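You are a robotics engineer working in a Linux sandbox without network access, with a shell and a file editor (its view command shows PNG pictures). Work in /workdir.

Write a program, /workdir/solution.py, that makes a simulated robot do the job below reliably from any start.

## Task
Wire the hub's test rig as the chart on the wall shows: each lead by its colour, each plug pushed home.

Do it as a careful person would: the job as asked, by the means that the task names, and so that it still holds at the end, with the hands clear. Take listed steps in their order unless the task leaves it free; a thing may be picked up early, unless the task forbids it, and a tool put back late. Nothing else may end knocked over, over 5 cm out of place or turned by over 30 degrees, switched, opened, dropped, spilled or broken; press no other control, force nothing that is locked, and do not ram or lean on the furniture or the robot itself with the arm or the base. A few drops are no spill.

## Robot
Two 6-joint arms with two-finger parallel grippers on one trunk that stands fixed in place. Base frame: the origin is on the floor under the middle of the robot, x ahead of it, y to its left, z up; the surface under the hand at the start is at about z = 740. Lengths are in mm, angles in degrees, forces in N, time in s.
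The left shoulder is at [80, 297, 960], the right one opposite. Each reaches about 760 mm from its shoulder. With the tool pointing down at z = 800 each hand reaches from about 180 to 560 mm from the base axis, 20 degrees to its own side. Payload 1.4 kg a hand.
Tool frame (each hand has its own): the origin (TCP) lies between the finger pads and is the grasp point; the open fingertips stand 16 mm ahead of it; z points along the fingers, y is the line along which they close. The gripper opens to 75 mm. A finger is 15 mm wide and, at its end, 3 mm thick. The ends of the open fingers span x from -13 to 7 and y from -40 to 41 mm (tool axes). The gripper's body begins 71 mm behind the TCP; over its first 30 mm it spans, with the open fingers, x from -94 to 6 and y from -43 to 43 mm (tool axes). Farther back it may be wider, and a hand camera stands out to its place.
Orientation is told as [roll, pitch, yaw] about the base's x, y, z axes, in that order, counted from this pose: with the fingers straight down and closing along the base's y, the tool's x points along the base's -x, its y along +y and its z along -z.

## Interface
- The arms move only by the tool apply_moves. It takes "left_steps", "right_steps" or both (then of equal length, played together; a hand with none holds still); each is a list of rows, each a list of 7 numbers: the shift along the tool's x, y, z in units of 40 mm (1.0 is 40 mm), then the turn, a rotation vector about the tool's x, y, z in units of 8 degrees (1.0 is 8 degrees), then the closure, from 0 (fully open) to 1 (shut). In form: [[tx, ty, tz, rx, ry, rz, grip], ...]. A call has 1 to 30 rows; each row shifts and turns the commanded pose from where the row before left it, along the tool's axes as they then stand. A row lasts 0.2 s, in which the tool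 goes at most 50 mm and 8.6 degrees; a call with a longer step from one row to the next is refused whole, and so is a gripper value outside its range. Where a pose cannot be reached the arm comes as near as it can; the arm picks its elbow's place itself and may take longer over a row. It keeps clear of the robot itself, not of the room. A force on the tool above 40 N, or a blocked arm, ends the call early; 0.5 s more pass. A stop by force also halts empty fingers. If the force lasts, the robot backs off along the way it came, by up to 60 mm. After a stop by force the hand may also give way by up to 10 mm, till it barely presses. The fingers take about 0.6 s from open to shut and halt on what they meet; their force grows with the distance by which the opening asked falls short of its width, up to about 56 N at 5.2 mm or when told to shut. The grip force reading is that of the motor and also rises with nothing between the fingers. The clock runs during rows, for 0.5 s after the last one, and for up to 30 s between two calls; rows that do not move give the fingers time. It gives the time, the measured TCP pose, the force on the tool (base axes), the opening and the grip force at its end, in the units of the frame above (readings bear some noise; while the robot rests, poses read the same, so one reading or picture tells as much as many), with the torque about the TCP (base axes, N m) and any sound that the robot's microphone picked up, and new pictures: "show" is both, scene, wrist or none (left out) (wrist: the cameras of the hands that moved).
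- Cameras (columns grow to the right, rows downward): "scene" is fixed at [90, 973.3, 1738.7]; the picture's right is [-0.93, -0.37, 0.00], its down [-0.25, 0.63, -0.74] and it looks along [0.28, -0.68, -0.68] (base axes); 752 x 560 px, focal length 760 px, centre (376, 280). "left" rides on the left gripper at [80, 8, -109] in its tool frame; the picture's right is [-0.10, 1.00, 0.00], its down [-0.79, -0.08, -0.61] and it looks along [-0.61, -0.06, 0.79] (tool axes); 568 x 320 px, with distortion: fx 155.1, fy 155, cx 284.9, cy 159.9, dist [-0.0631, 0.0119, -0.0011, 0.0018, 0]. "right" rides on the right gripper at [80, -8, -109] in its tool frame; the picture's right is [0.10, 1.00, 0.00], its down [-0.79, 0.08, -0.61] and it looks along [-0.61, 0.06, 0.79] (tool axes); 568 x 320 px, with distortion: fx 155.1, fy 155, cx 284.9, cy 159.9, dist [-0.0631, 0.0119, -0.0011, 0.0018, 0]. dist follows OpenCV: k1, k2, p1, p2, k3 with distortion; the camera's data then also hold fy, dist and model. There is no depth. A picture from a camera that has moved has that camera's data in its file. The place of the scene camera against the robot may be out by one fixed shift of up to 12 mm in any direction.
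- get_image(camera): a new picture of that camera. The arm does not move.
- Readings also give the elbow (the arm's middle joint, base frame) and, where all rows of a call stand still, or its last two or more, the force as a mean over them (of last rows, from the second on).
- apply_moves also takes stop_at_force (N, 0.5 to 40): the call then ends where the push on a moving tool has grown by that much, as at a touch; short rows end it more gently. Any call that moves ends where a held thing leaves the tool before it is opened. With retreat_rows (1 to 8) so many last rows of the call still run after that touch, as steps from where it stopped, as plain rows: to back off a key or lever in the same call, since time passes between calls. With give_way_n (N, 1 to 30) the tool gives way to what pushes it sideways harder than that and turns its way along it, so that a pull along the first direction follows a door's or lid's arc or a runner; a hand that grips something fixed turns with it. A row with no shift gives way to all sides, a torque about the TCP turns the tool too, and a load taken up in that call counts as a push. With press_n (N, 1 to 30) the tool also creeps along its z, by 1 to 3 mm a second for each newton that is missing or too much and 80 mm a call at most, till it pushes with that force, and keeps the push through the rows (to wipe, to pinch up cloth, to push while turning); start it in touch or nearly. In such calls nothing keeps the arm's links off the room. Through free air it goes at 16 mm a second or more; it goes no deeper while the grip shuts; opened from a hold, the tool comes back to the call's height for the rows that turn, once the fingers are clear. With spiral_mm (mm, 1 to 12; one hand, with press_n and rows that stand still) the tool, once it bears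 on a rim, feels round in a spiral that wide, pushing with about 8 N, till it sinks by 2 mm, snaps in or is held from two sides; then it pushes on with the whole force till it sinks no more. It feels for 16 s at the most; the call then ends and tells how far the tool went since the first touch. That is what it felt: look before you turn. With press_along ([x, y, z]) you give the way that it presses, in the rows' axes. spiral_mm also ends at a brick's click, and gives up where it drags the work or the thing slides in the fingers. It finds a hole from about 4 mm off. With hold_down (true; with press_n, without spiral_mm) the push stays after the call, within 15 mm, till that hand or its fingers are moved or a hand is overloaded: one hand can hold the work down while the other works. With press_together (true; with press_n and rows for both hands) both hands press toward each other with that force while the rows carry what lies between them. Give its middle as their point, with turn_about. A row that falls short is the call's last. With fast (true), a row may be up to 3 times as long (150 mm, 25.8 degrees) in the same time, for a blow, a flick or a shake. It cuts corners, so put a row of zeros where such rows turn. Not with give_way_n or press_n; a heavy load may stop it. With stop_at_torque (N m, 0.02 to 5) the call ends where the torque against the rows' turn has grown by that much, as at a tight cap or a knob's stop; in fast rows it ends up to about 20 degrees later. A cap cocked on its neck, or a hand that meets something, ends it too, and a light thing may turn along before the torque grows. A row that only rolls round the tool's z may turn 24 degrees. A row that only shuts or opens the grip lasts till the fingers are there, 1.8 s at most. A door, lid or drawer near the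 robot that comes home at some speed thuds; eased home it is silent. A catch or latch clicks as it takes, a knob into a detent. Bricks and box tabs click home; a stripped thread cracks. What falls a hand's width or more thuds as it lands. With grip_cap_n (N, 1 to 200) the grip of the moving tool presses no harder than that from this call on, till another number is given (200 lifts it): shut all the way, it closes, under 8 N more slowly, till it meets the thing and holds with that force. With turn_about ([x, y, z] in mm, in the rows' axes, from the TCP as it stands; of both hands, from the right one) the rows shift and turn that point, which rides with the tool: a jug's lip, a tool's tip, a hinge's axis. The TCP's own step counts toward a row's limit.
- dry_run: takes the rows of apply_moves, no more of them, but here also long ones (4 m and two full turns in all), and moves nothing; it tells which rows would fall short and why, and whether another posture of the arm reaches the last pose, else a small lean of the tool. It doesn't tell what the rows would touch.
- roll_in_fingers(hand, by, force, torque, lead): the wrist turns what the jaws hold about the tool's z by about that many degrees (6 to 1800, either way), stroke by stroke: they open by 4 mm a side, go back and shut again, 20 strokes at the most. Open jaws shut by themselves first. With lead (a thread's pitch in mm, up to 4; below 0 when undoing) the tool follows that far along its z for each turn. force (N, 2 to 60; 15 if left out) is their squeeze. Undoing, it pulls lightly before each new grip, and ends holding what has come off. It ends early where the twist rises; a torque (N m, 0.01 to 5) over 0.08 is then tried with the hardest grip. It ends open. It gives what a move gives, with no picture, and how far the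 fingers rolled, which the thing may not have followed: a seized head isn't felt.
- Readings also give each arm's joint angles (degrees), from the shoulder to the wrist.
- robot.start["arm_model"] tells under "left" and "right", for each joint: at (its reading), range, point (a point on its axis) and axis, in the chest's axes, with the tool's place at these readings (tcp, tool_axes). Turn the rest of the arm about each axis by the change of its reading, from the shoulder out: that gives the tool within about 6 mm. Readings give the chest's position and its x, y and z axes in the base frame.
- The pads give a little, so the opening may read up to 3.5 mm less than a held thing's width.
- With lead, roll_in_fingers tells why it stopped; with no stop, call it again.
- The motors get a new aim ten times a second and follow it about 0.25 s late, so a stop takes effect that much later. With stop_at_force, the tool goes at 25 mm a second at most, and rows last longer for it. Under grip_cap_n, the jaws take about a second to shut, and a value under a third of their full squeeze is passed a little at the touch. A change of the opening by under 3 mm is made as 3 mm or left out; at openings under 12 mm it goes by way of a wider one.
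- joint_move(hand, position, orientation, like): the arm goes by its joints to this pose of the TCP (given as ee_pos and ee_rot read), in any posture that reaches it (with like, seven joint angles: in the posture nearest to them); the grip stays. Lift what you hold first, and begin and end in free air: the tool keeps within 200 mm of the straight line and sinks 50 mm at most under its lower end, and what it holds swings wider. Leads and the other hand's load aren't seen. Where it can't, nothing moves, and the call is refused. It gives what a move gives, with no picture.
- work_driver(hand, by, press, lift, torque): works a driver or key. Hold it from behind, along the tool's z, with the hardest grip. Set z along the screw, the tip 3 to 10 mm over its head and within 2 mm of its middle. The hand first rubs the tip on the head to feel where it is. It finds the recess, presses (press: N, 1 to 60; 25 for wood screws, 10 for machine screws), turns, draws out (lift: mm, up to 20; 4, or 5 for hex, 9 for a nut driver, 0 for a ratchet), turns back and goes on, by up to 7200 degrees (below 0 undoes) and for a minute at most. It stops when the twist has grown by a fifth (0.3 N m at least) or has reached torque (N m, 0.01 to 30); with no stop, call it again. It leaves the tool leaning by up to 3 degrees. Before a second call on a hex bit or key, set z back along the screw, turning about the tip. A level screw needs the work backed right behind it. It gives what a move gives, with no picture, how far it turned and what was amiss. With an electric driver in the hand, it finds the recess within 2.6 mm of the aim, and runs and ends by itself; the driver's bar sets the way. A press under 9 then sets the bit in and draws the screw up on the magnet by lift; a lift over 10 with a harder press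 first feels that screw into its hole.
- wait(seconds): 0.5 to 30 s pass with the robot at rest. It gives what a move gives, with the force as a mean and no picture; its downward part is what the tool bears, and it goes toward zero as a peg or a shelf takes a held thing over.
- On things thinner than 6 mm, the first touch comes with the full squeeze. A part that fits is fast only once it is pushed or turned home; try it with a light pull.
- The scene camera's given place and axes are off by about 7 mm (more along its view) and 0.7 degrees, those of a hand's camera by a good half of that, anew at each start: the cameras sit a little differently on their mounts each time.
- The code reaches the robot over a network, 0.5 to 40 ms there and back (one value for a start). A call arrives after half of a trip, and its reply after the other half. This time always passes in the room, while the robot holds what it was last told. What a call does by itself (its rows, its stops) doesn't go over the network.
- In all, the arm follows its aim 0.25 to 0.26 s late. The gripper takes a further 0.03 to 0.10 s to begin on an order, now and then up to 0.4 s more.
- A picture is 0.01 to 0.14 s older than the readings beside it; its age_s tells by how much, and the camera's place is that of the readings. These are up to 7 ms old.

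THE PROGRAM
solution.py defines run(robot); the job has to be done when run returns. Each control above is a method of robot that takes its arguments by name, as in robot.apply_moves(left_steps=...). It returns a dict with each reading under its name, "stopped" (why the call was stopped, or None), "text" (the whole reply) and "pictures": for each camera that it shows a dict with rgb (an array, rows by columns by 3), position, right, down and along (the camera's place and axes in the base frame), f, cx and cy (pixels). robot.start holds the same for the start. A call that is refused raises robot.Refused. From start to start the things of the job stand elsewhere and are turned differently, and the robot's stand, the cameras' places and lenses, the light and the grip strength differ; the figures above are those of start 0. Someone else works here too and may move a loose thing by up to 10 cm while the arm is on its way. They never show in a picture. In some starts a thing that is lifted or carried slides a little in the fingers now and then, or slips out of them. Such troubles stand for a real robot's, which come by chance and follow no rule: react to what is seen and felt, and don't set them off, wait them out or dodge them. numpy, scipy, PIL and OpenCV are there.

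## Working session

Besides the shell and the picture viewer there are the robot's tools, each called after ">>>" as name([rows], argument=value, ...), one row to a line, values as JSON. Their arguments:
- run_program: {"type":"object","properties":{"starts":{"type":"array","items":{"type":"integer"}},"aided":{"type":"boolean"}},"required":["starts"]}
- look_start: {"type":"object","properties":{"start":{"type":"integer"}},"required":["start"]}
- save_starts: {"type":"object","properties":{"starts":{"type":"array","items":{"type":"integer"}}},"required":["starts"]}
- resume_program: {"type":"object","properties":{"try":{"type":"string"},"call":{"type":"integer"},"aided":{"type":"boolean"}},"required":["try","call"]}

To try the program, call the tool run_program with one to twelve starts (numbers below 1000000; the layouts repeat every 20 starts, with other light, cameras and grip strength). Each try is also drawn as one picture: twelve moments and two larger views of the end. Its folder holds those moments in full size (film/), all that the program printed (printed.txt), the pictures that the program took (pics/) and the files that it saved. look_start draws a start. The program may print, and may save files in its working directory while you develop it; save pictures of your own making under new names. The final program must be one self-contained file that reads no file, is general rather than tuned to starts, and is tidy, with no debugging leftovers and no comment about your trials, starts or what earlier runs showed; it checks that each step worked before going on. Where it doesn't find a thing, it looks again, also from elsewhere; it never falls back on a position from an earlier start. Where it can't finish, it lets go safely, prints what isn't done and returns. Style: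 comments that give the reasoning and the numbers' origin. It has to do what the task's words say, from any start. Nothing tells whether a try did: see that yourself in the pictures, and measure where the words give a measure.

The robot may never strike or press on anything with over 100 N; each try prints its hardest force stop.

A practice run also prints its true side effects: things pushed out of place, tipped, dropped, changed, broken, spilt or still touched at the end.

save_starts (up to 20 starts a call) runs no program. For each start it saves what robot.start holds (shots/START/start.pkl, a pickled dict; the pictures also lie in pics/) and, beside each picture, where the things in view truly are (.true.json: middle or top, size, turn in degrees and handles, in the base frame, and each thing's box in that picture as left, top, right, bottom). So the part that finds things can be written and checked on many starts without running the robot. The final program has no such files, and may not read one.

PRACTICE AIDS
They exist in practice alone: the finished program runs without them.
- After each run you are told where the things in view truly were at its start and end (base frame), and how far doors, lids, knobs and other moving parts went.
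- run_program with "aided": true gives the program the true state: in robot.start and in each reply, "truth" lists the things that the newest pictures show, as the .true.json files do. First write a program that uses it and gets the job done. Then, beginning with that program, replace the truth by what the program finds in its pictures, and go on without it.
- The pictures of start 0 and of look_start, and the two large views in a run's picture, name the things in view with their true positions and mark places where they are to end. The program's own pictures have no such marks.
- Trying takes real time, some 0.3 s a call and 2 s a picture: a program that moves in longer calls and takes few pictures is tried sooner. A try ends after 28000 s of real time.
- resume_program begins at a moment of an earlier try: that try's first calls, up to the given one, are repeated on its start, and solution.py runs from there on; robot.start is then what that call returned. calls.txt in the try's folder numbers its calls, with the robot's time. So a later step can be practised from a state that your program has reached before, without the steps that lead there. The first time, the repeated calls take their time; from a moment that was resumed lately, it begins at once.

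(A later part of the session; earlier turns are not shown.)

```bash
cd /workdir && sed -n 1011,1450p solution.py
```

```text
                best = best + offsets[scores.argmax()]
            if behind(best, 45)[0] < -12:   # or its cord would run into the rig
                spots.append((scores.max(), best))
    kept = []
    for score, place in sorted(spots, key=lambda spot: -spot[0]):
        if all(apart(behind(place, 12.5), behind(other, 12.5)) > 10 for _, other in kept):
            kept.append((score, place))
    return kept


def apart(a, b):
    return np.hypot(a[0] - b[0], a[1] - b[1])


def trace(share, place):
    """The places of a plug's cord at 38, 44, 50... mm behind its shoulder, as far as the map shows it."""
    cord, bends = [behind(place, 38)], grid([0], [0], np.arange(-24, 25, 3))
    for k in range(26):
        shown = mean_at(share, cord[-1] + bends, grid([-5, -9, -13, -17], [0]))
        if k > 3 and shown.max() < 0.2:
            break
        cord.append(behind(cord[-1] + bends[np.argmax(shown - np.abs(bends[:, 2]) / 120)], 6))
    return cord


class Bench:
    """Pictures blended into one map, each counting most where it is sharpest."""

    def __init__(self):
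        self.total = np.zeros((len(MAP_X), len(MAP_Y), 4), np.float32)
        self.weight = np.zeros(self.total.shape[:2], np.float32)
        self.shares = {}

    def add(self, views):
        for view in views:
            image, weight = from_above(view)
            self.total += np.dstack([image, blur(image, 0.8).var(2)]) * weight[..., None]
            self.weight += weight
        self.shares = {}
        return self

    def share(self, colour):
        if colour not in self.shares:
            mean = self.total / (self.weight[..., None] + 1e-9)
            self.shares[colour] = colour_share(mean[..., :3], np.sqrt(mean[..., 3]), colour).astype(np.float32)
        return self.shares[colour]

    def whole(self, colour):
        """The share of one colour, with the gaps closed where other cords cross it."""
        others = np.max([self.share(other) for other in LEADS if other not in (colour, "grey")], 0)
        closed = cv2.morphologyEx(self.share(colour), cv2.MORPH_CLOSE, np.ones((13, 13)))
        return np.maximum(self.share(colour), np.minimum(closed, 2 * cv2.dilate(others, np.ones((7, 7)))))

    def shows(self, places):
        return View.sample(self.weight, on_map(places, [(0, 0), (-40, 0)])).min() > 0.02

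    def clutter(self, plugs):
        """How much of each pixel leads cover, but for these plugs and their cords; unseen ones count as a third."""
        others = {colour: self.share(colour).copy() for colour in LEADS}
        for loose in plugs:
            for colour, share in others.items():
                half = 10 if colour == loose.colour else loose.plug.body[1] / 2 + 1
                body = on_map(loose.place, [(10, half), (10, -half), (-27, -half), (-40, -3), (-40, 3), (-27, half)])
                cv2.fillPoly(share, np.round(body).astype(np.int32), 0)
                cord = np.round(on_map(loose.cord, [(0, 0)])).astype(np.int32)
                cv2.polylines(share, [cord], False, 0, 11 if colour == loose.colour else 3)
        return np.where(self.weight < 1e-3, np.float32(0.3), np.max(list(others.values()), 0))


def cord_length(sockets):
    """The length between the plugs of the cord that joins these two sockets, as measured on the maps."""
    return 358 if SOCKETS[sockets[0]][1] in ("wide", "narrow") else 314


def bight(sockets):
    """A map of how far (mm) each point lies within the bight of a lead that is plugged into these two sockets.

    The cord starts 37 mm from the front and sinks 42 mm to the bench; the wider the span, the more pointed it lies.
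    """
    left, right = (SOCKETS[name][0] for name in sockets)
    half, cord = (right - left) / 2, cord_length(sockets)
    across = (MAP_Y + left + half) / half
    across = np.abs(across) if left > 50 else np.maximum(-across, 0)   # the strip by the bench's end is of no use
    taut = np.sqrt(max((cord / 2) ** 2 - half ** 2 - 42 ** 2, 0))   # how far out it would reach as a V
    depth = 37 + 0.95 * taut * (1 - across ** np.clip(200 / half, 1.7, 4))
    inside = ((-MAP_X[:, None] < depth) & (across <= 1)).astype(np.uint8)
    return cv2.distanceTransform(inside, cv2.DIST_L2, 5) - cv2.distanceTransform(1 - inside, cv2.DIST_L2, 5)


def intrusion(bights, plug, places):
    """How far (mm) a plug at each place, or the fingers that take it, would reach into these bights."""
    beside = plug.body[1] / 2 + 12
    points = [(plug.tip[0], 0), (-13, beside), (-13, -beside), (-40, beside - 4), (-40, 4 - beside)]
    return View.sample(bights, on_map(places, points)).max(1)


# ------------------------------------------------------------ handling a plug

LEAN = 40.0     # leaning so far, the gripper's body clears the tall boxes and its camera the bench
BODY = -13.2    # where the fingertips' middle takes a plug: on its body, 7 mm clear of the box when it is home
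FACE = -1.8     # where a tip that misses its socket comes to rest
CAPTURE = 1.2   # a socket's chamfer takes a tip that lands this far off
ALOFT = 70.0    # an empty hand travels so high, as a cord may stand up in a loop
DIP = 1.2       # a push lifts a plug's nose by about this angle, so it starts that much down
PUSHES = (22, 22, 22, 23, 24, 26)   # in newtons; a catch snaps at up to 20
ROCK = 6.5      # a plug jams that is pitched half as many degrees off its socket


def grasp_of(plug, lean=LEAN, station=BODY, reverse=False):
    """The tool's pose in the frame of a lying plug: fingertips on the bench, `station` mm along the plug."""
    sin, cos = np.sin(np.radians(lean)), np.cos(np.radians(lean))
    tool = leaning([-16 * sin, 0, 16 * cos + max(6.2 * sin, -7.2 * sin) - plug.body[2] / 2], lean)
    return pose(euler(yaw=180 * reverse), (station, 0, 0)) @ tool


def hand_points(gap):
    """Points all over the fingers, the gripper's body and its camera, in the tool frame."""
    pieces = finger_pieces(gap, 4) + finger_pieces(0, 3)
    pieces.append(np.array([(x, y, z) for z in (-71, -101) for x in (-94, 6) for y in (-43, 43)], float))
    pieces.append(np.array([(x, y, z) for z in (-100, -140) for x in (60, 105) for y in (-25, 25)], float))
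    parts = np.linspace(0, 1, 7)[:, None, None, None]
    return np.concatenate([(parts * p + (1 - parts) * p[:, None]).reshape(-1, 3) for p in pieces])


def is_clear(tool, gap, seated):
    """Whether the hand can come straight down to this pose without meeting the boxes or the seated plugs."""
    x, y, z = carry(tool, hand_points(gap)).T
    for left, right, _, top, *_ in FRONTS:
        if np.any((x > -3.5) & (-y > left - 4) & (-y < right + 4) & (z < top + 5)):
            return False
    for s, kind in (SOCKETS[name] for name in seated):
        half = np.where(x > -29, PLUGS[kind].body[1] / 2 + 2, 4.5)
        if np.any((x > -42) & (np.abs(y + s) < half) & (z < 7)):
            return False
    return True


def held_at(view, T):
    """The pose in the tool frame of a plug that lay at T: the jaws have centred and squared it."""
    seen = inverse(view.tool) @ T
    return pose(turn([0, np.degrees(np.arctan2(-seen[2, 0], seen[0, 0])), 0]), (seen[0, 3], 0.3, seen[2, 3]))


def from_hand(view):
    """The same picture with its camera's pose in the tool frame."""
    seen = copy.copy(view)
    seen.T, seen.tool = inverse(view.tool) @ view.T, np.eye(4)
    return seen


class Hole:
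    """What is known of where a socket lies as seen from the held plug: a chance for each offset (y, z).

    `risen` is how far above its reckoned place a picture shows the tip. That
    is an illusion more often than not, but the plug may have slid in the fingers.
    """

    def __init__(self, risen):
        self.offsets = grid(np.arange(-3, 3.01, 0.25), np.arange(-5, 5.01, 0.25))
        self.untried = np.ones(len(self.offsets))
        self.risen = risen
        self.expect(FACE)

    def expect(self, face):
        """A tip that meets the face early is farther from the camera than was thought, and so lower."""
        self.face, self.chances = np.clip(face, -5, 0.5), 0
        early = max(0, FACE - 0.5 - self.face)
        for weight, height, spread in ((1, 0, 0.6), (0.3 * ramp(abs(self.risen), 1, 2), -self.risen, 0.9)):
            off = (self.offsets - (0, height + 0.5 * early)) / (0.5, spread + 0.3 * early)
            self.chances = self.chances + weight * self.untried * (1 + (off ** 2).sum(1) / 4) ** -3

    def taken(self, landing):
        return 0.92 / (1 + np.exp((np.abs(self.offsets - landing).max(1) - CAPTURE) / 0.15))

    def chance(self, landing):
        return self.chances @ self.taken(landing) / self.chances.sum()

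    def best(self):
        return max(self.offsets, key=self.chance)

    def missed(self, landing):
        self.untried *= 1 - self.taken(landing)


class Hand(Arm):
    """An arm that can take a plug, push it into a socket or lay it down."""

    overshoot = 0.0   # how far beyond its stance the tool has to be sent; learnt as it goes
    pull = np.zeros(6)   # the strain of the held plug's cord on the joints

    def come_over(self, goal, height):
        """Bring the shut fingers over a thing of this height, which is to be taken at `goal`. Returns a picture.

        Friction in the first joint varies, and may leave the hand 5 mm to one
        side. The lead at which a joint has stuck shows how much it needs here.
        """
        above, self.opening = shift(z=height + 14) @ goal, 2
        self.travel(above, ALOFT)
        for again in range(3):
            if again:
                self.move(above, lag=np.clip(np.abs(self.commanded() - self.angles()) + 0.1, self.LAG, 1.0))
            view = self.look()
            if abs((inverse(above) @ view.tool)[1, 3]) < 1.4:
                break
        return view

    def take(self, goal, opening, height, leeway=2.2, askew=None):
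        """Come down on a thing of this height and shut the fingers; they open only just above it, to part cords.

        Returns a picture, or None if they stay more than `leeway` too high.
        A plug that does not lie flat is met at the pose `askew`, held lightly
        and pressed flat; the picture's `dragged` tells how far that moved it.
        """
        stop = goal if askew is None else askew
        self.pull = np.zeros(6)
        self.come_over(stop, height)
        self.move(shift(z=height + 4) @ stop, step=12)
        self.grip(opening)
        for depth in (1.0, 3.5):
            self.move(shift(z=-depth) @ stop, step=3.5)
            met = self.look().tool
            if met[2, 3] - stop[2, 3] < 1.0:
                break
        if met[2, 3] - stop[2, 3] > leeway:
            return None
        self.grip(0)
        if askew is not None:
            self.pause(4)
            self.go(grip_cap_n=3)
            q = self.angles_for(goal)
            self.move(goal, step=4)
            self.send(q + self.lead(q, [0, 0, 16], (0, 0, -10)), 15)
            self.pause(2)
            self.send(q + self.lead(q, [0, 0, 16], (0, 0, -1)), 45)
            self.go()
            self.pause(2)
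            self.go(grip_cap_n=200)
        view = self.look()
        view.dragged = (carry(view.tool, [0, 0, 14]) - carry(met, [0, 0, 14])) * [1, 1, 0] * (askew is not None)
        return view

    def holds(self, plug):
        return abs(self.gap() - plug.reads) < 0.85

    def let_go(self, width):
        """Open the fingers a little and draw them out upwards."""
        self.grip(width + 8)
        here = self.tool(self.bound_for)
        self.move(here @ shift(z=-12), step=12)
        self.move(shift(z=20) @ here @ shift(z=-25))

    def lay_down(self, goal, low=False):
        """Take what is held to this pose of the tool, or as near as the hand can come down."""
        width = self.gap()
        goal = shift(z=max(0.5, BENCH - 1 - carry(goal, hand_points(width + 12))[:, 2].min())) @ goal
        self.travel(shift(z=12) @ goal, goal[2, 3] + 14 if low else 32, step=20 if low else 30)
        self.look()
        self.move(goal, step=5)
        self.go()
        self.let_go(width + 4)

    def aloft(self, tool, z):
        """This pose of the tool raised to height z, and tilted as far as the wrist needs that there; or None."""
        tilts = (pose(turn([0, -tilt, 0]) @ tool[:3, :3], (*tool[:2, 3], z)) for tilt in (0, 15, 30, 45, 60))
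        return next(filter(self.reaches, tilts), None)

    def hoist(self, over, drop):
        """Lift the held lead, which will hang `drop` deep, clear of all, and let its end down under the pose `over`.

        It leaves the bench slowly, so that it swings little. It comes down
        slowly, so that the bench stops the swing where that is lowest.
        """
        here, touch = self.tool(self.bound_for), BENCH + drop
        for tool, z, step in ((here, touch - 100, 25), (here, touch + 20, 10), (here, touch + 110, 20),
                              (over, touch + 110, 20), (over, touch + 30, 20), (over, touch - 25, 6)):
            goal = self.aloft(tool, z)
            if goal is not None:
                self.move(goal, step=step)
                self.go()

    def landing(self, q, tip, x):
        """The posture in which a swing of the wrist alone brings the tip to the plane x, and where it meets it."""
        for _ in range(3):
            q = q + self.WRIST_PITCH * (x - carry(self.tool(q), tip)[0]) / self.rates(q, tip)[0, 3]
        return q, carry(self.tool(q), tip)

    def stand_off(self, target, tip):
        """Come down to 6 mm before `target`, so that a swing of the wrist will land the tool there.

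        The shoulder sticks and slips by millimetres, so it makes one steady
        move, repeated if it ends too far out. The rest is left to aim().
        """
        spot = carry(target, tip)
        stance = self.tool(self.landing(self.angles_for(target), tip, spot[0] - 6)[0])
        for again in range(3):
            if again:
                self.move(stance @ shift(z=-14))
            self.move(stance @ shift(z=self.overshoot - 5), step=15)
            self.move(stance @ shift(z=self.overshoot), step=3)
            view = self.look()
            short = carry(inverse(view.tool), stance[:3, 3])[2]
            self.overshoot += 0.5 * np.clip(short, -2, 2)
            if abs(short) < 1.3:
                break
        return view

    def aim(self, spot, tip):
        """Step the elbow and the wrist's yaw until the swing lands on the spot. Returns the miss that is left."""
        for k in range(7):
            q = self.angles()
            touch, lands = self.landing(q, tip, spot[0])
            miss, rates = spot - lands, self.rates(touch, tip)
            if np.abs(miss).max() < 0.35 + 0.1 * k or k == 6:
                break
            step = np.r_[0, 0, np.linalg.solve(rates[:, 2:5], miss), 0]
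            if abs(step[2]) > 3:   # more would tilt the plug by as many degrees
                break
            if abs(step[2]) < 0.45:
                step = np.r_[0, 0, 0, 0, np.linalg.solve(rates[:2, 3:5], miss[:2])[1], 0]
            else:
                step[3] += (self.landing(touch, tip, spot[0] - 6)[0] - q)[3]
            command = self.commanded()
            moved = np.abs(step) > 0.08
            # A joint that has stuck needs a little more lead than it has now.
            lead = np.sign(step) * np.maximum(0.8 * self.LAG, np.sign(step) * (command - q) + 0.06)
            if k == 0 or np.any(self.strain() * step < 0):
                lead = np.sign(step) * 0.8 * self.LAG + self.strain()
            command[moved] = (q + 0.85 * step + lead)[moved]
            self.send(command, 5)
            self.go()
        return miss

    def pressing(self, q, tip, force):
        """The command that, in posture q, pushes the tip ahead with this force, friction overcome."""
        ahead = self.angles_for(shift(1) @ self.tool(q), q) - q
        friction = self.LAG * np.clip(ahead / 0.03, -1, 1) * np.clip(force / 8, -1, 1)
        return q + self.lead(q, tip, (force, 0, -0.07 * force)) + friction + self.pull

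    def feel(self, tip, mouth):
        """End the moves and see where the held plug's tip has got to, counted from the socket's mouth."""
        view = self.look()
        return carry(inverse(mouth) @ view.tool, tip)

    def bring(self, plug, held, mouth):
        """Carry the held plug before a socket. Returns whether it is still held, and no cord holds the hand back."""
        self.travel(shift(FACE - plug.tip[0] - 16, 0, 20) @ mouth @ inverse(held), step=35)
        self.look()
        return self.holds(plug) and not self.held_back()

    def plug_in(self, plug, held, mouth):
        """Find the socket with the held plug and push it home. `held` is the plug's pose in the tool frame."""
        def target(offset=(0, 0), x=FACE):
            return mouth @ nudge([x, *offset, 0, DIP, 0]) @ shift(-plug.tip[0]) @ inverse(held)

        self.heard = ""
        view = self.stand_off(target(), carry(held, [plug.tip[0], 0, 0]))
        seen = fit_plug([from_hand(view)], plug, held, near(held, [2, 0.5, 2.5, 0.5, 5, 1]))[0]
        slid = nudge_of(inverse(held) @ seen)
        if abs(slid[4]) > 14 or abs(slid[2]) > 4 or not self.holds(plug):
            return False
        # The camera looks along the plug, so it is trusted most with what lies across its view.
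        held = held @ nudge(slid * [0, 0.6, 0.2, 0, 0.2, 0.5])
        tip = carry(held, [plug.tip[0], 0, 0])
        hole = Hole(carry(inverse(held) @ seen, [plug.tip[0], 0, 0])[2])
        for attempt in range(7):
            offset, face = hole.best(), hole.face
            spot = carry(mouth, [face + 0.2, *offset])
            if np.abs(self.aim(spot, tip)).max() > 1.0:
                self.move(self.tool() @ shift(z=-14))
                self.stand_off(target(offset, face), tip)
                self.aim(spot, tip)
            # The touch: the wrist swings on until it would press with 2.5 N.
            start, command = self.angles(), self.commanded()
            touch = self.landing(start, tip, face)[0]
            self.pull = self.strain()
            command[3:] = (touch + self.pull)[3:]
            command[3] += self.lead(touch, tip, (2.5, 0, 0))[3] + self.LAG[3] * np.sign(touch[3] - start[3])
            self.send(command, 5)
            first = self.feel(tip, mouth)
            if not -6 < first[0] < 2.5:
                return False
            if hole.chance(first[1:]) > 0.35 * hole.chance(offset) or attempt and first[0] > face + 0.5:
                # A push of 12 N leaves a tip that the chamfer has taken about a millimetre deeper.
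                self.send(self.pressing(self.angles(), tip, 12), 22)
                self.pause()
                self.send(command, 45)
                second = self.feel(tip, mouth)
                if second[0] - first[0] > 0.55 or second[0] > 0.8:
                    return self.push_home(plug, held, mouth)
                hole.missed(second[1:])
                hole.expect(second[0])
            else:
                hole.expect(first[0] + 0.1)
            q = self.angles()
            back = self.landing(q, tip, first[0] - 6)[0]
            self.send(back + self.pull + self.LAG * np.sign(back - q), 6)
            self.look()
        return False

    def shove(self, tip, spot, orientations, force):
        """Push the tip towards a spot with this force, while the tool turns about it through these orientations.

        The command runs some 200 mm ahead of the soft arm for that. It comes
        back within the same call, or the arm would be taken to be blocked.
        """
        postures = [self.angles_for(pose(axes, spot - axes @ tip), self.angles()) for axes in orientations]
        self.send(self.pressing(postures[0], tip, force), 25 if len(postures) == 1 else 45)
        if len(postures) == 1:
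            self.pause(2)
        else:
            self.send(self.pressing(postures[1], tip, force), 7)
        self.send(self.pressing(postures[-1], tip, 1.5), 45)
        return self.go()

    def push_home(self, plug, held, mouth, pushes=PUSHES):
        """Push until the catch snaps. Returns whether it did.

        The plug's pitch in the fingers is not well known, so all pushes but the
        first rock it, farther and farther to the side that lets it in deeper.
        """
        tip, home = carry(held, [plug.tip[0], 0, 0]), mouth @ inverse(held)
        first = place = carry(inverse(mouth) @ self.tool(), tip)
        # A plug that enters with the hand too high hangs nose down in the fingers, by 2 degrees to the millimetre.
        droop = 2 * (first[2] - np.clip(first[2], -0.7, 0.7))
        side, rocked, sweep = 1 if droop < 0 else -1, Counter(), np.zeros(1)
        for count, force in enumerate(pushes):
            spot = carry(mouth, place + [0.6 * (plug.tip[0] - place[0]), 0, 0])
            pitches = np.clip(DIP - droop + sweep, -20, 12)   # beyond these the hand meets the bench or the boxes
            steady = self.shove(tip, spot, [turn([0, pitch, 0]) @ home[:3, :3] for pitch in pitches], force)
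            before, place = place, self.feel(tip, mouth)
            if "snap" in self.heard:
                if count or not steady:   # a plug that is not square snaps up to 3 mm short of home
                    self.shove(tip, carry(mouth, place + [2, 0, 0]), [self.tool()[:3, :3]], force)
                return True
            skidded = np.abs(place - first)[1:].max() > 3 or place[0] < first[0] - 1.5
            given_way = place[0] > plug.tip[0] + 3.5   # in the fingers, which would meet the box next
            if skidded or given_way or count > 1 and place[0] < first[0] + 0.5:
                break
            if count and place[0] < before[0] + 0.7:
                side = -side
```

```bash
cd /workdir && sed -n 1451,1850p solution.py
```

```text
            sweep = side * ROCK * (rocked[side] + np.arange(2))
            rocked[side] += 1
        return False

    def withdraw(self):
        """Draw the held plug out of its socket, pulling no harder than it takes. Returns whether it came."""
        q, back = self.angles(), shift(-28) @ self.tool()
        for force in (6, 11, 16, 22):
            self.send(self.pressing(q, np.zeros(3), -force), 15)
            self.bound_for = q
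            self.move(back, step=25)
            self.go()
            if self.tool()[0, 3] < back[0, 3] + 14:
                return True
        return False

# ------------------------------------------------------- looking for the plugs

def mouth_of(socket):
    return shift(y=-SOCKETS[socket][0])


def plug_for(socket):
    return PLUGS[SOCKETS[socket][1]]


def postures(socket):
    """The models of this socket's plug: lying flat and, unless it is round, on its side."""
    kind = SOCKETS[socket][1]
    return [PLUGS[kind]] + ([ON_SIDE[kind]] if kind in ON_SIDE else [])


def watching(x, y, lean):
    """The tool's pose from which its camera sees this place on the bench sharply, and the rig's front beyond it."""
    sin, cos = np.sin(np.radians(lean)), np.cos(np.radians(lean))
    back, above = 80 * cos + 109 * sin, 109 * cos - 80 * sin     # the camera, from the tool
    ahead = (32 + above - BENCH) * np.tan(np.radians(lean + 2))  # 12 degrees inside the picture's edge
    return leaning([min(x - ahead + back, -55), y, 32], lean)


class Loose:
    """A plug on the bench, taken to be the one for this socket. `rest` is how much of the views speaks against it."""

    def __init__(self, colour, socket, place, views, bench):
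        self.colour, self.socket, self.views, self.bench = colour, socket, views, bench
        fits = [(*fit_lying(views, plug, place), plug) for plug in postures(socket)]
        self.rest, self.place, self.plug = min(fits, key=lambda fit: fit[0] + 0.2 * (fit[2] is not plug_for(socket)))
        self.cord = trace(bench.whole(colour), self.place)
        self.mate, self.askew, self.raised, self.roll = None, False, 0.0, 0.0

    def examine(self):
        """See whether a cord holds it askew or off the bench. Flat plugs read within 1.2 mm, 12 and 9 degrees."""
        place, raised, roll, pitch = fit_free(self.views, self.plug, self.place)
        if raised > 1.6 or raised > -0.5 and (abs(roll) > 13 or abs(pitch) > 10):
            self.place, self.askew, self.raised, self.roll = place, True, max(raised, 0), roll


class Scout:
    """The two hands, which take turns, and what their cameras find."""

    def __init__(self, robot):
        self.robot, self.finder = robot, RigFinder()
        self.left, self.right = (Hand(robot, side, self.finder, np.eye(4)) for side in ("left", "right"))
        self.active = self.right
        self.chart = None
        self.seated = set()
        self.expected = {}   # for each lead: the places where its loose plugs should be
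        self.phantoms = []   # where a plug seemed to lie, but none was felt

    def colour_for(self, socket):
        return next(colour for colour, sockets in self.chart.items() if socket in sockets)

    def empty_sockets(self, colour):
        return [name for name in self.chart[colour] if name not in self.seated]

    def park(self, hand):
        side = 1 if hand is self.left else -1
        for height in (70, 32, 110):
            here = hand.tool(hand.bound_for)
            if here[2, 3] < 100:   # the elbow can't fold enough to rise straight from the bench's front edge
                hand.travel(leaning([-110, here[1, 3], height], 20))
            hand.move(inverse(hand.rig_pose()) @ leaning([300, side * 480, 1000], 10, side * 30))
            if hand.go():
                break

    def use(self, hand):
        if hand is not self.active:
            self.park(self.active)
            self.active = hand
        return hand

    def hands_for(self, y):
        """Both hands, that on whose side y lies first; near the middle the hand at work goes on."""
        y += self.active.rig_pose()[1, 3] + (25 if self.active is self.left else -25)
        return (self.left, self.right) if y > 0 else (self.right, self.left)

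    def hand_for(self, socket, place):
        """The hand that reaches both socket and plug, or else the plug."""
        home = shift(3) @ mouth_of(socket) @ grasp_of(plug_for(socket))
        for hand in self.hands_for(home[1, 3]):
            if hand.reaches(home, leaning([max(place[0], -160), place[1], BENCH + 15], 25)):
                return hand
        return self.hands_for(place[1])[0]

    def find_rig(self):
        """Look ahead, from well above all that may stand on the bench, until the rig's front is recognised."""
        for hand, side in ((self.left, 1), (self.right, -1)):
            for x, y, z in ((360, 60, 930), (400, 0, 960), (340, 180, 920)):
                self.use(hand).move(leaning([x, side * y, z], 45))
                hand.go()
                view = View(self.robot.get_image(camera=hand.side)["pictures"][hand.side])
                if self.finder.discover(view):
                    self.left.rig = self.right.rig = shift(*(view.told - view.T)[:2, 3], BENCH_HEIGHT - BENCH)
                    return True
        return False

    def look_from(self, hand, goals):
        """A picture from the first of these poses that the hand reaches, drawn to its own side if need be."""
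        for pull in range(0, 300, 25):
            for goal in goals:
                goal = shift(y=pull if hand.side == "left" else -pull) @ goal
                if hand.reaches(goal):
                    hand.travel(goal, ALOFT if self.seated else 32)
                    return [hand.look()]
        return []

    def survey(self):
        """Let each hand learn its own errors, map the bench on the way and read the chart. Returns whether it could."""
        bench = Bench()
        for hand, row in ((self.left, (280, 120, -20)), (self.right, (370, 520, 670))):
            self.use(hand)
            high = self.look_from(hand, [leaning([-140, -row[1], 120], 25)])
            high += self.look_from(hand, [leaning([-110, -row[1] + 40, 80], 35, -15)])
            near = sum((self.look_from(hand, [leaning([-70, -s, 45], 22)]) for s in row), [])
            if not any(view.fixed for view in high + near):
                return False
            hand.grip(20)
            far = sum((self.look_from(hand, [leaning([-190, -s, 35], -8), leaning([-160, -s, 40], 10)])
                       for s in row[::-1]), [])
            hand.find_fingers([high + near, far])
            for view in near + far:
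                view.tool = view.T @ inverse(hand.mount())
            bench.add(near + far)
            for place in ((0, -325, 320), (-50, -280, 310), (20, -370, 330)):
                for view in [] if self.chart else self.look_from(hand, [leaning(place, 60)]):
                    self.chart = read_chart(view)
        if not self.chart:
            return False
        for colour, sockets in self.chart.items():
            self.expected[colour] = [np.array([-100.0, mouth_of(name)[1, 3], 0]) for name in sockets]
            self.expected[colour] = self.spots(bench, colour) or self.expected[colour]
        return True

    def spots(self, bench, colour, lenient=False):
        """The most plug-like places of this colour, one for each empty socket at most. A free plug scores over 0.7."""
        sockets, rated = self.empty_sockets(colour), []
        # A plug on its side looks round.
        for score, place in spot_plugs(bench.whole(colour), {SOCKETS[name][1] for name in sockets} | {"round"}):
            score -= 0.15 * sum(apart(place, phantom) < 8 for phantom in self.phantoms)
            score -= max(0, min(apart(place, there) for there in self.expected[colour]) - 150) / 800
            rated.append((score, place))
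        rated.sort(key=lambda spot: -spot[0])
        least = 0.3 if lenient else 0.45 if colour == "grey" else 0.58
        return [place for score, place in rated if score > least][:len(sockets)]

    def follow_others(self, bench, colour):
        """Note where this map shows the other leads' plugs, as one lead's cord often drags another."""
        for other, places in self.expected.items():
            if other != colour and places and bench.shows(places):
                spots = self.spots(bench, other)
                self.expected[other] = spots if len(spots) == len(self.empty_sockets(other)) else places

    def hover(self, hand, x, y, sides=(40, -40)):
        self.use(hand).opening = 10
        sides = sorted(sides, key=lambda side: abs(y + side - hand.tool()[1, 3]))
        return sum((self.look_from(hand, [watching(x, y + side, lean) for lean in (25, 10, -5)])
                    for side in sides), [])

    def search(self, bench, colour, x, y):
        """Look farther and farther round the point where a plug was expected."""
        row = sorted(range(20, -700, -135), key=lambda there: abs(there - y))
        for points in ([(x - 70, y)], [(-40, y + 110), (-40, y - 110), (-160, y - 110), (-160, y + 110)],
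                       [(x, y) for y in sorted(row[2:]) for x in (-60, -200)]):
            for x, y in points:
                bench.add(self.hover(self.hands_for(y)[0], x, np.clip(y, -700, 30), (0,)))
            spots = self.spots(bench, colour) or self.spots(bench, colour, lenient=len(points) > 1)
            if len(spots) == len(self.empty_sockets(colour)) or spots and len(points) > 1:
                break
        return spots

    def identify(self, colour, spots, views, bench):
        """Tell which socket each plug is for: by its kind if that shows, else so that the cord is not crossed."""
        spots, sockets = sorted(spots, key=lambda place: -place[1]), self.empty_sockets(colour)
        if len(spots) < len(sockets):
            sockets.sort(key=lambda name: abs(mouth_of(name)[1, 3] - spots[0][1]))
        orders = [sockets] if plug_for(sockets[0]) is plug_for(sockets[-1]) else [sockets, sockets[::-1]]
        ways = [[Loose(colour, *pair, views, bench) for pair in zip(order, spots)] for order in orders]
        return min(ways, key=lambda way: sum(loose.rest for loose in way) + 0.3 * (way is not ways[0]))

    def sight(self, colour, urgency):
        """Find the lead's loose plugs, the most urgent one first, and look at that one closely."""
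        places = self.expected[colour]
        aim = np.mean([behind(place, 12.5) for place in places if apart(place, places[0]) < 110], 0)
        socket = min(self.empty_sockets(colour), key=lambda name: abs(mouth_of(name)[1, 3] - aim[1]))
        for attempt in range(3):
            views = self.hover(self.hand_for(socket, aim), *aim[:2])
            bench = Bench().add(views)
            spots = self.spots(bench, colour) or self.spots(bench, colour, lenient=attempt > 0)
            if len(spots) < (1 if attempt else len(self.empty_sockets(colour))):
                spots = self.search(bench, colour, *aim[:2])
            if not spots:
                return []
            plugs = sorted(self.identify(colour, spots, views, bench), key=urgency, reverse=True)
            self.expected[colour] = [loose.place for loose in plugs]
            socket, off = plugs[0].socket, behind(plugs[0].place, 12.5) - aim
            if -20 < off[0] < 50 and abs(off[1]) < 55:
                break
            aim = aim + off
        for loose, mate in itertools.permutations(plugs, 2):
            loose.mate = mate
        self.follow_others(bench, colour)
        return plugs

    def strike_off(self, socket):
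        """Note that a socket has lost its plug, which then lies somewhere before it."""
        self.seated.remove(socket)
        self.expected[self.colour_for(socket)].append(np.array([-60, mouth_of(socket)[1, 3], 0]))

    def inspect(self):
        """Look along the sockets for plugs that have come out again."""
        views, row = [], (-40, 60, 160, 270, 380, 490, 590, 690)
        for s in row if self.active is self.left else row[::-1]:
            hand = self.use(self.hands_for(-s)[0])
            hand.opening = 0
            views += self.look_from(hand, [leaning([-62, -s, 34], 22)])
        for socket in sorted(self.seated):
            close = [view for view in views if view.fixed and abs(view.T[1, 3] + SOCKETS[socket][0]) < 170]
            empty = [x for x in (self.finder.mouth_likeness(view, socket) for view in close) if x is not None]
            if empty and np.mean(sorted(empty)[-2:]) > 0.72:   # a mouth with a plug in it stays under 0.62
                self.strike_off(socket)


# -------------------------------------------------------------------- the job

PATIENCE = 6      # steps spent on one plug (a failed push counts twice) before its lead is begun another way
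LEANS = (LEAN, 25, 10, -5, -20)   # the nearer the robot's stand, the less lean fits
ROLL = 55         # how far the wrist can roll a plug that it holds low over the bench
AROUND = grid(range(-10, 8), range(-14, 15))   # what open fingers enclose, round their middle
FOOTPRINT = grid(range(-70, 9, 3), (-10, 0, 10))   # a lying plug and the first of its cord, round its shoulder
TIME_LIMIT = 3600   # in seconds; the job takes about 1100 unless the cords tangle


class Grasp:
    """A way to take a loose plug: by its body, or by its cord at a station behind that."""

    def __init__(self, loose, point, station, lean, reverse):
        self.loose, self.station, self.lean, self.reverse = loose, station, lean, reverse
        self.place, self.point = loose.place, point   # where the plug lies, and where the fingers come down
        self.width, self.height = loose.plug.body[1:] if station == BODY else (4, loose.plug.body[2] / 2 + 3)
        self.direct = (station, lean, reverse) == (BODY, LEAN, False)   # only this one fits before a socket
        self.cost, self.held = 0.0, None

    def tool(self, place, lean=None, roll=0):
        """The tool's pose with the plug at this place; another lean or a roll tilts the plug with the hand."""
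        plug, lean = self.loose.plug, self.lean if lean is None else lean
        lift = shift(z=22 * np.sin(np.radians(abs(lean - self.lean))))
        point = lying_at(plug, *place) @ inverse(lying_at(plug, *self.place)) @ lying_at(plug, *self.point)
        return lift @ point @ nudge([0, 0, 0, roll, 0, 0]) @ grasp_of(plug, lean, 0, self.reverse)

    def askew(self):
        """The tool's pose that meets a raised or rolled plug squarely, the fingertips 2 mm under its middle."""
        loose, under = self.loose, self.height / 2 - 2
        # Rolled farther than this, the lower finger would meet the bench.
        most = np.degrees(np.arcsin(min((loose.raised + under) / (self.width / 2 + 7), 0.5)))
        middle = shift(z=loose.raised) @ lying_at(loose.plug, *self.point)
        middle = middle @ nudge([0, 0, 0, np.clip(loose.roll, -most, most), 0, 0])
        return middle @ shift(z=under) @ grasp_of(loose.plug, self.lean, 0, self.reverse)


class Job(Scout):
    def __init__(self, robot):
        super().__init__(robot)
        self.bights = {}
        self.tried = []             # points where the fingers have come down without getting a plug's body
        self.on_top = []            # places where a plug was laid from above, so no cord lies over it
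        self.staged = []            # places where a plug was laid to be taken again
        self.failures = Counter()   # by socket: plugs that did not go home
        self.shifted = Counter()    # by pair of leads: how often the second was moved to make room for the first
        self.on_side = Counter()    # by socket: how often its plug was found lying on its side
        self.drooped = Counter()    # by socket: how often its plug seemed to hang half out
        self.firm = set()           # sockets whose plugs were pressed again, and left alone since

    # --- planning: the costs are judged weights, where 1 is about the trouble of moving a plug once more

    def hanging(self, colour, planned=False):
        """The bights of the other leads that are plugged in, and if `planned` of all that come before this one."""
        before = list(LEADS)[:list(LEADS).index(colour)] if planned else []
        maps = [bights for other, bights in self.bights.items()
                if other in before or other != colour and self.seated.intersection(self.chart[other])]
        return np.array(maps + [np.full_like(self.bights[colour], -99)])

    def taken_room(self, colour, planned=False):
        return self.hanging(colour, planned).max(0)

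    def hanging_cords(self, colour):
        """A map of where the other leads' cords should hang; they keep within about 12 mm of their bights' edges."""
        return ramp(np.abs(self.hanging(colour)).min(0), 14, 5)

    def best_grasp(self, hand, loose, direct, lifting=False):
        """The grasp that promises most. A plug under seated cords is better drawn out by its own than lifted."""
        clutter, own = loose.bench.clutter([loose]), loose.bench.whole(loose.colour)
        room, cords = self.taken_room(loose.colour), self.hanging_cords(loose.colour)
        free = any(apart(loose.place, place) < 35 for place in self.on_top)
        holds = [(behind(loose.place, -BODY), BODY)]
        holds += [(place, -38 - 6 * k) for k, place in enumerate(loose.cord)][1::2]
        options = []
        for (point, station), lean, reverse in itertools.product(holds, LEANS, (False, True)):
            grasp = Grasp(loose, point, station, lean, reverse)
            if abs((point[2] + 180 * reverse + 180) % 360 - 180) > 100:
                continue
            beside = grasp.width / 2 + np.arange(2.0, 8)
            fingers = grid(range(-10, 8), np.r_[beside, -beside])
            cost = 0 if grasp.direct and direct else 0.9 + abs(lean - (20 if station == BODY else 12)) / 200
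            cost += 4 * mean_at(clutter, point, fingers)[0]
            cost += 1.5 * mean_at(clutter, point, grid(range(-45, -10, 2), range(-16, 17, 2)))[0]
            cost += 1.2 * sum(apart(point, there) < 8 for there in self.tried)
            if lifting:   # the nearer to the cord's middle, the better the lead hangs
                cost += 1.3 + station / 150
            elif station != BODY:
                cost += 0.6 - station / 300
            if station != BODY:
                cost -= 0.5 * mean_at(own, point, grid([-4, 0, 4], [0]))[0]
            if not free:
                cost += 1.8 * ramp(mean_at(room, point, [(-10, 0)])[0], -6, 10)
                cost += 0.6 * mean_at(cords, point, fingers)[0]
            grasp.cost = cost
            options.append(grasp)
        for grasp in sorted(options, key=lambda option: option.cost):
            goal = grasp.tool(grasp.place)
            if hand.reaches(goal, shift(z=25) @ goal) and is_clear(goal, grasp.width + 12, self.seated):
                return grasp
        return None

    def choose_grasp(self, loose, direct):
        """A hand and its best grasp, or None. If that is a poor one, more of the cord is looked at first."""
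        first = self.hand_for(loose.socket, loose.place)
        for again in (False, True):
            for hand in (first, self.left if first is self.right else self.right):
                grasp = self.best_grasp(hand, loose, direct)
                if grasp:
                    break
            if again or grasp and grasp.cost < 1.5:
                return grasp and (hand, grasp)
            self.follow_cords(first, [loose])

    def follow_cords(self, hand, plugs):
        """Look at where the map of these plugs' cords ends, and trace them further."""
        end = behind(np.mean([loose.cord[-1] for loose in plugs], 0) * [1, 1, len(plugs) == 1], 30 * len(plugs))
        plugs[0].bench.add(self.hover(hand, max(end[0], -250), end[1], (0,)))
        for loose in plugs:
            loose.cord = trace(loose.bench.whole(loose.colour), loose.place)

    def staging_costs(self, hand, loose):
        """Places for a plug that is to go in next, with their costs: free, turned to the rig and towards its socket."""
        here, mouth = loose.place, mouth_of(loose.socket)
        stride = 70 if hand.reaches(mouth @ grasp_of(loose.plug)) else 130   # else the other hand has to get it
        wanted = here[1] + np.clip(mouth[1, 3] - here[1], -stride, stride)
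        places = grid(range(-65, -205, -15), wanted + np.arange(-96, 97, 12),
                      {np.clip(here[2], -most, most) for most in (20, 55, 85, 180)})
        costs = np.abs(places - [-85, wanted, 0]) @ [1 / 200, 1 / 150, 1 / 60]
        costs += 0.4 * ramp(intrusion(self.taken_room(loose.colour), loose.plug, places), -5, 15)
        costs += 1.5 * mean_at(self.hanging_cords(loose.colour), places, FOOTPRINT)
        costs += 0.4 * sum(np.hypot(*(places - there)[:, :2].T) < 30 for there in self.tried + self.staged)
        return places, costs + self.crowding(loose.bench.clutter([loose]), loose, places)

    def waiting_costs(self, loose, both):
        """Places for a plug that has to wait out of the way; with `both`, there must be room for its mate beside it."""
        _, y, yaw = loose.place
        places = grid(range(-50, -222, -7), y + np.arange(-112, 113, 7), [np.clip(yaw, -35, 35)])
        room, plugs = self.taken_room(loose.colour, True), [loose, loose.mate] if both else [loose]
        clutter = loose.bench.clutter(plugs)
        costs = np.abs(places - loose.place) @ [1 / 400, 1 / 200, 0]
        for plug in plugs:
            its = places + [0, 33 * np.sign(plug.place[1] - loose.place[1]), 0]
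            costs += np.maximum(intrusion(room, plug.plug, its) + 6, 0) / 8
            costs += self.crowding(clutter, plug, its, cord=4, uncrossed=plug is loose)
        if loose.mate and not both:   # or the two might end on either side of a bight
            costs += 1.5 * ramp(np.abs(places[:, 1] - loose.mate.place[1]), 55, 110)
        return places, costs

    def drawing_costs(self, grasp):
        """Places to which a plug can be drawn along its cord, with their costs: best out from under all others."""
        loose, ways = grasp.loose, grid(range(20, 170, 10), range(-45, 46, 15))
        angles = np.arctan2(*(grasp.point - grasp.place)[1::-1]) + np.radians(ways[:, 1])
        places = grasp.place + ways[:, :1] * np.c_[np.cos(angles), np.sin(angles), 0 * angles]
        costs = np.abs(ways) @ [1 / 250, 1 / 90]
        costs += np.maximum(intrusion(self.taken_room(loose.colour, True), loose.plug, places) + 10, 0) / 20
        costs += 2 * ramp(self.active.rig[0, 3] + places[:, 0], 320, 270)   # nearer the robot, no hand can take it
        return places, costs + self.crowding(loose.bench.clutter([loose]), loose, places, cord=0) / 2
```

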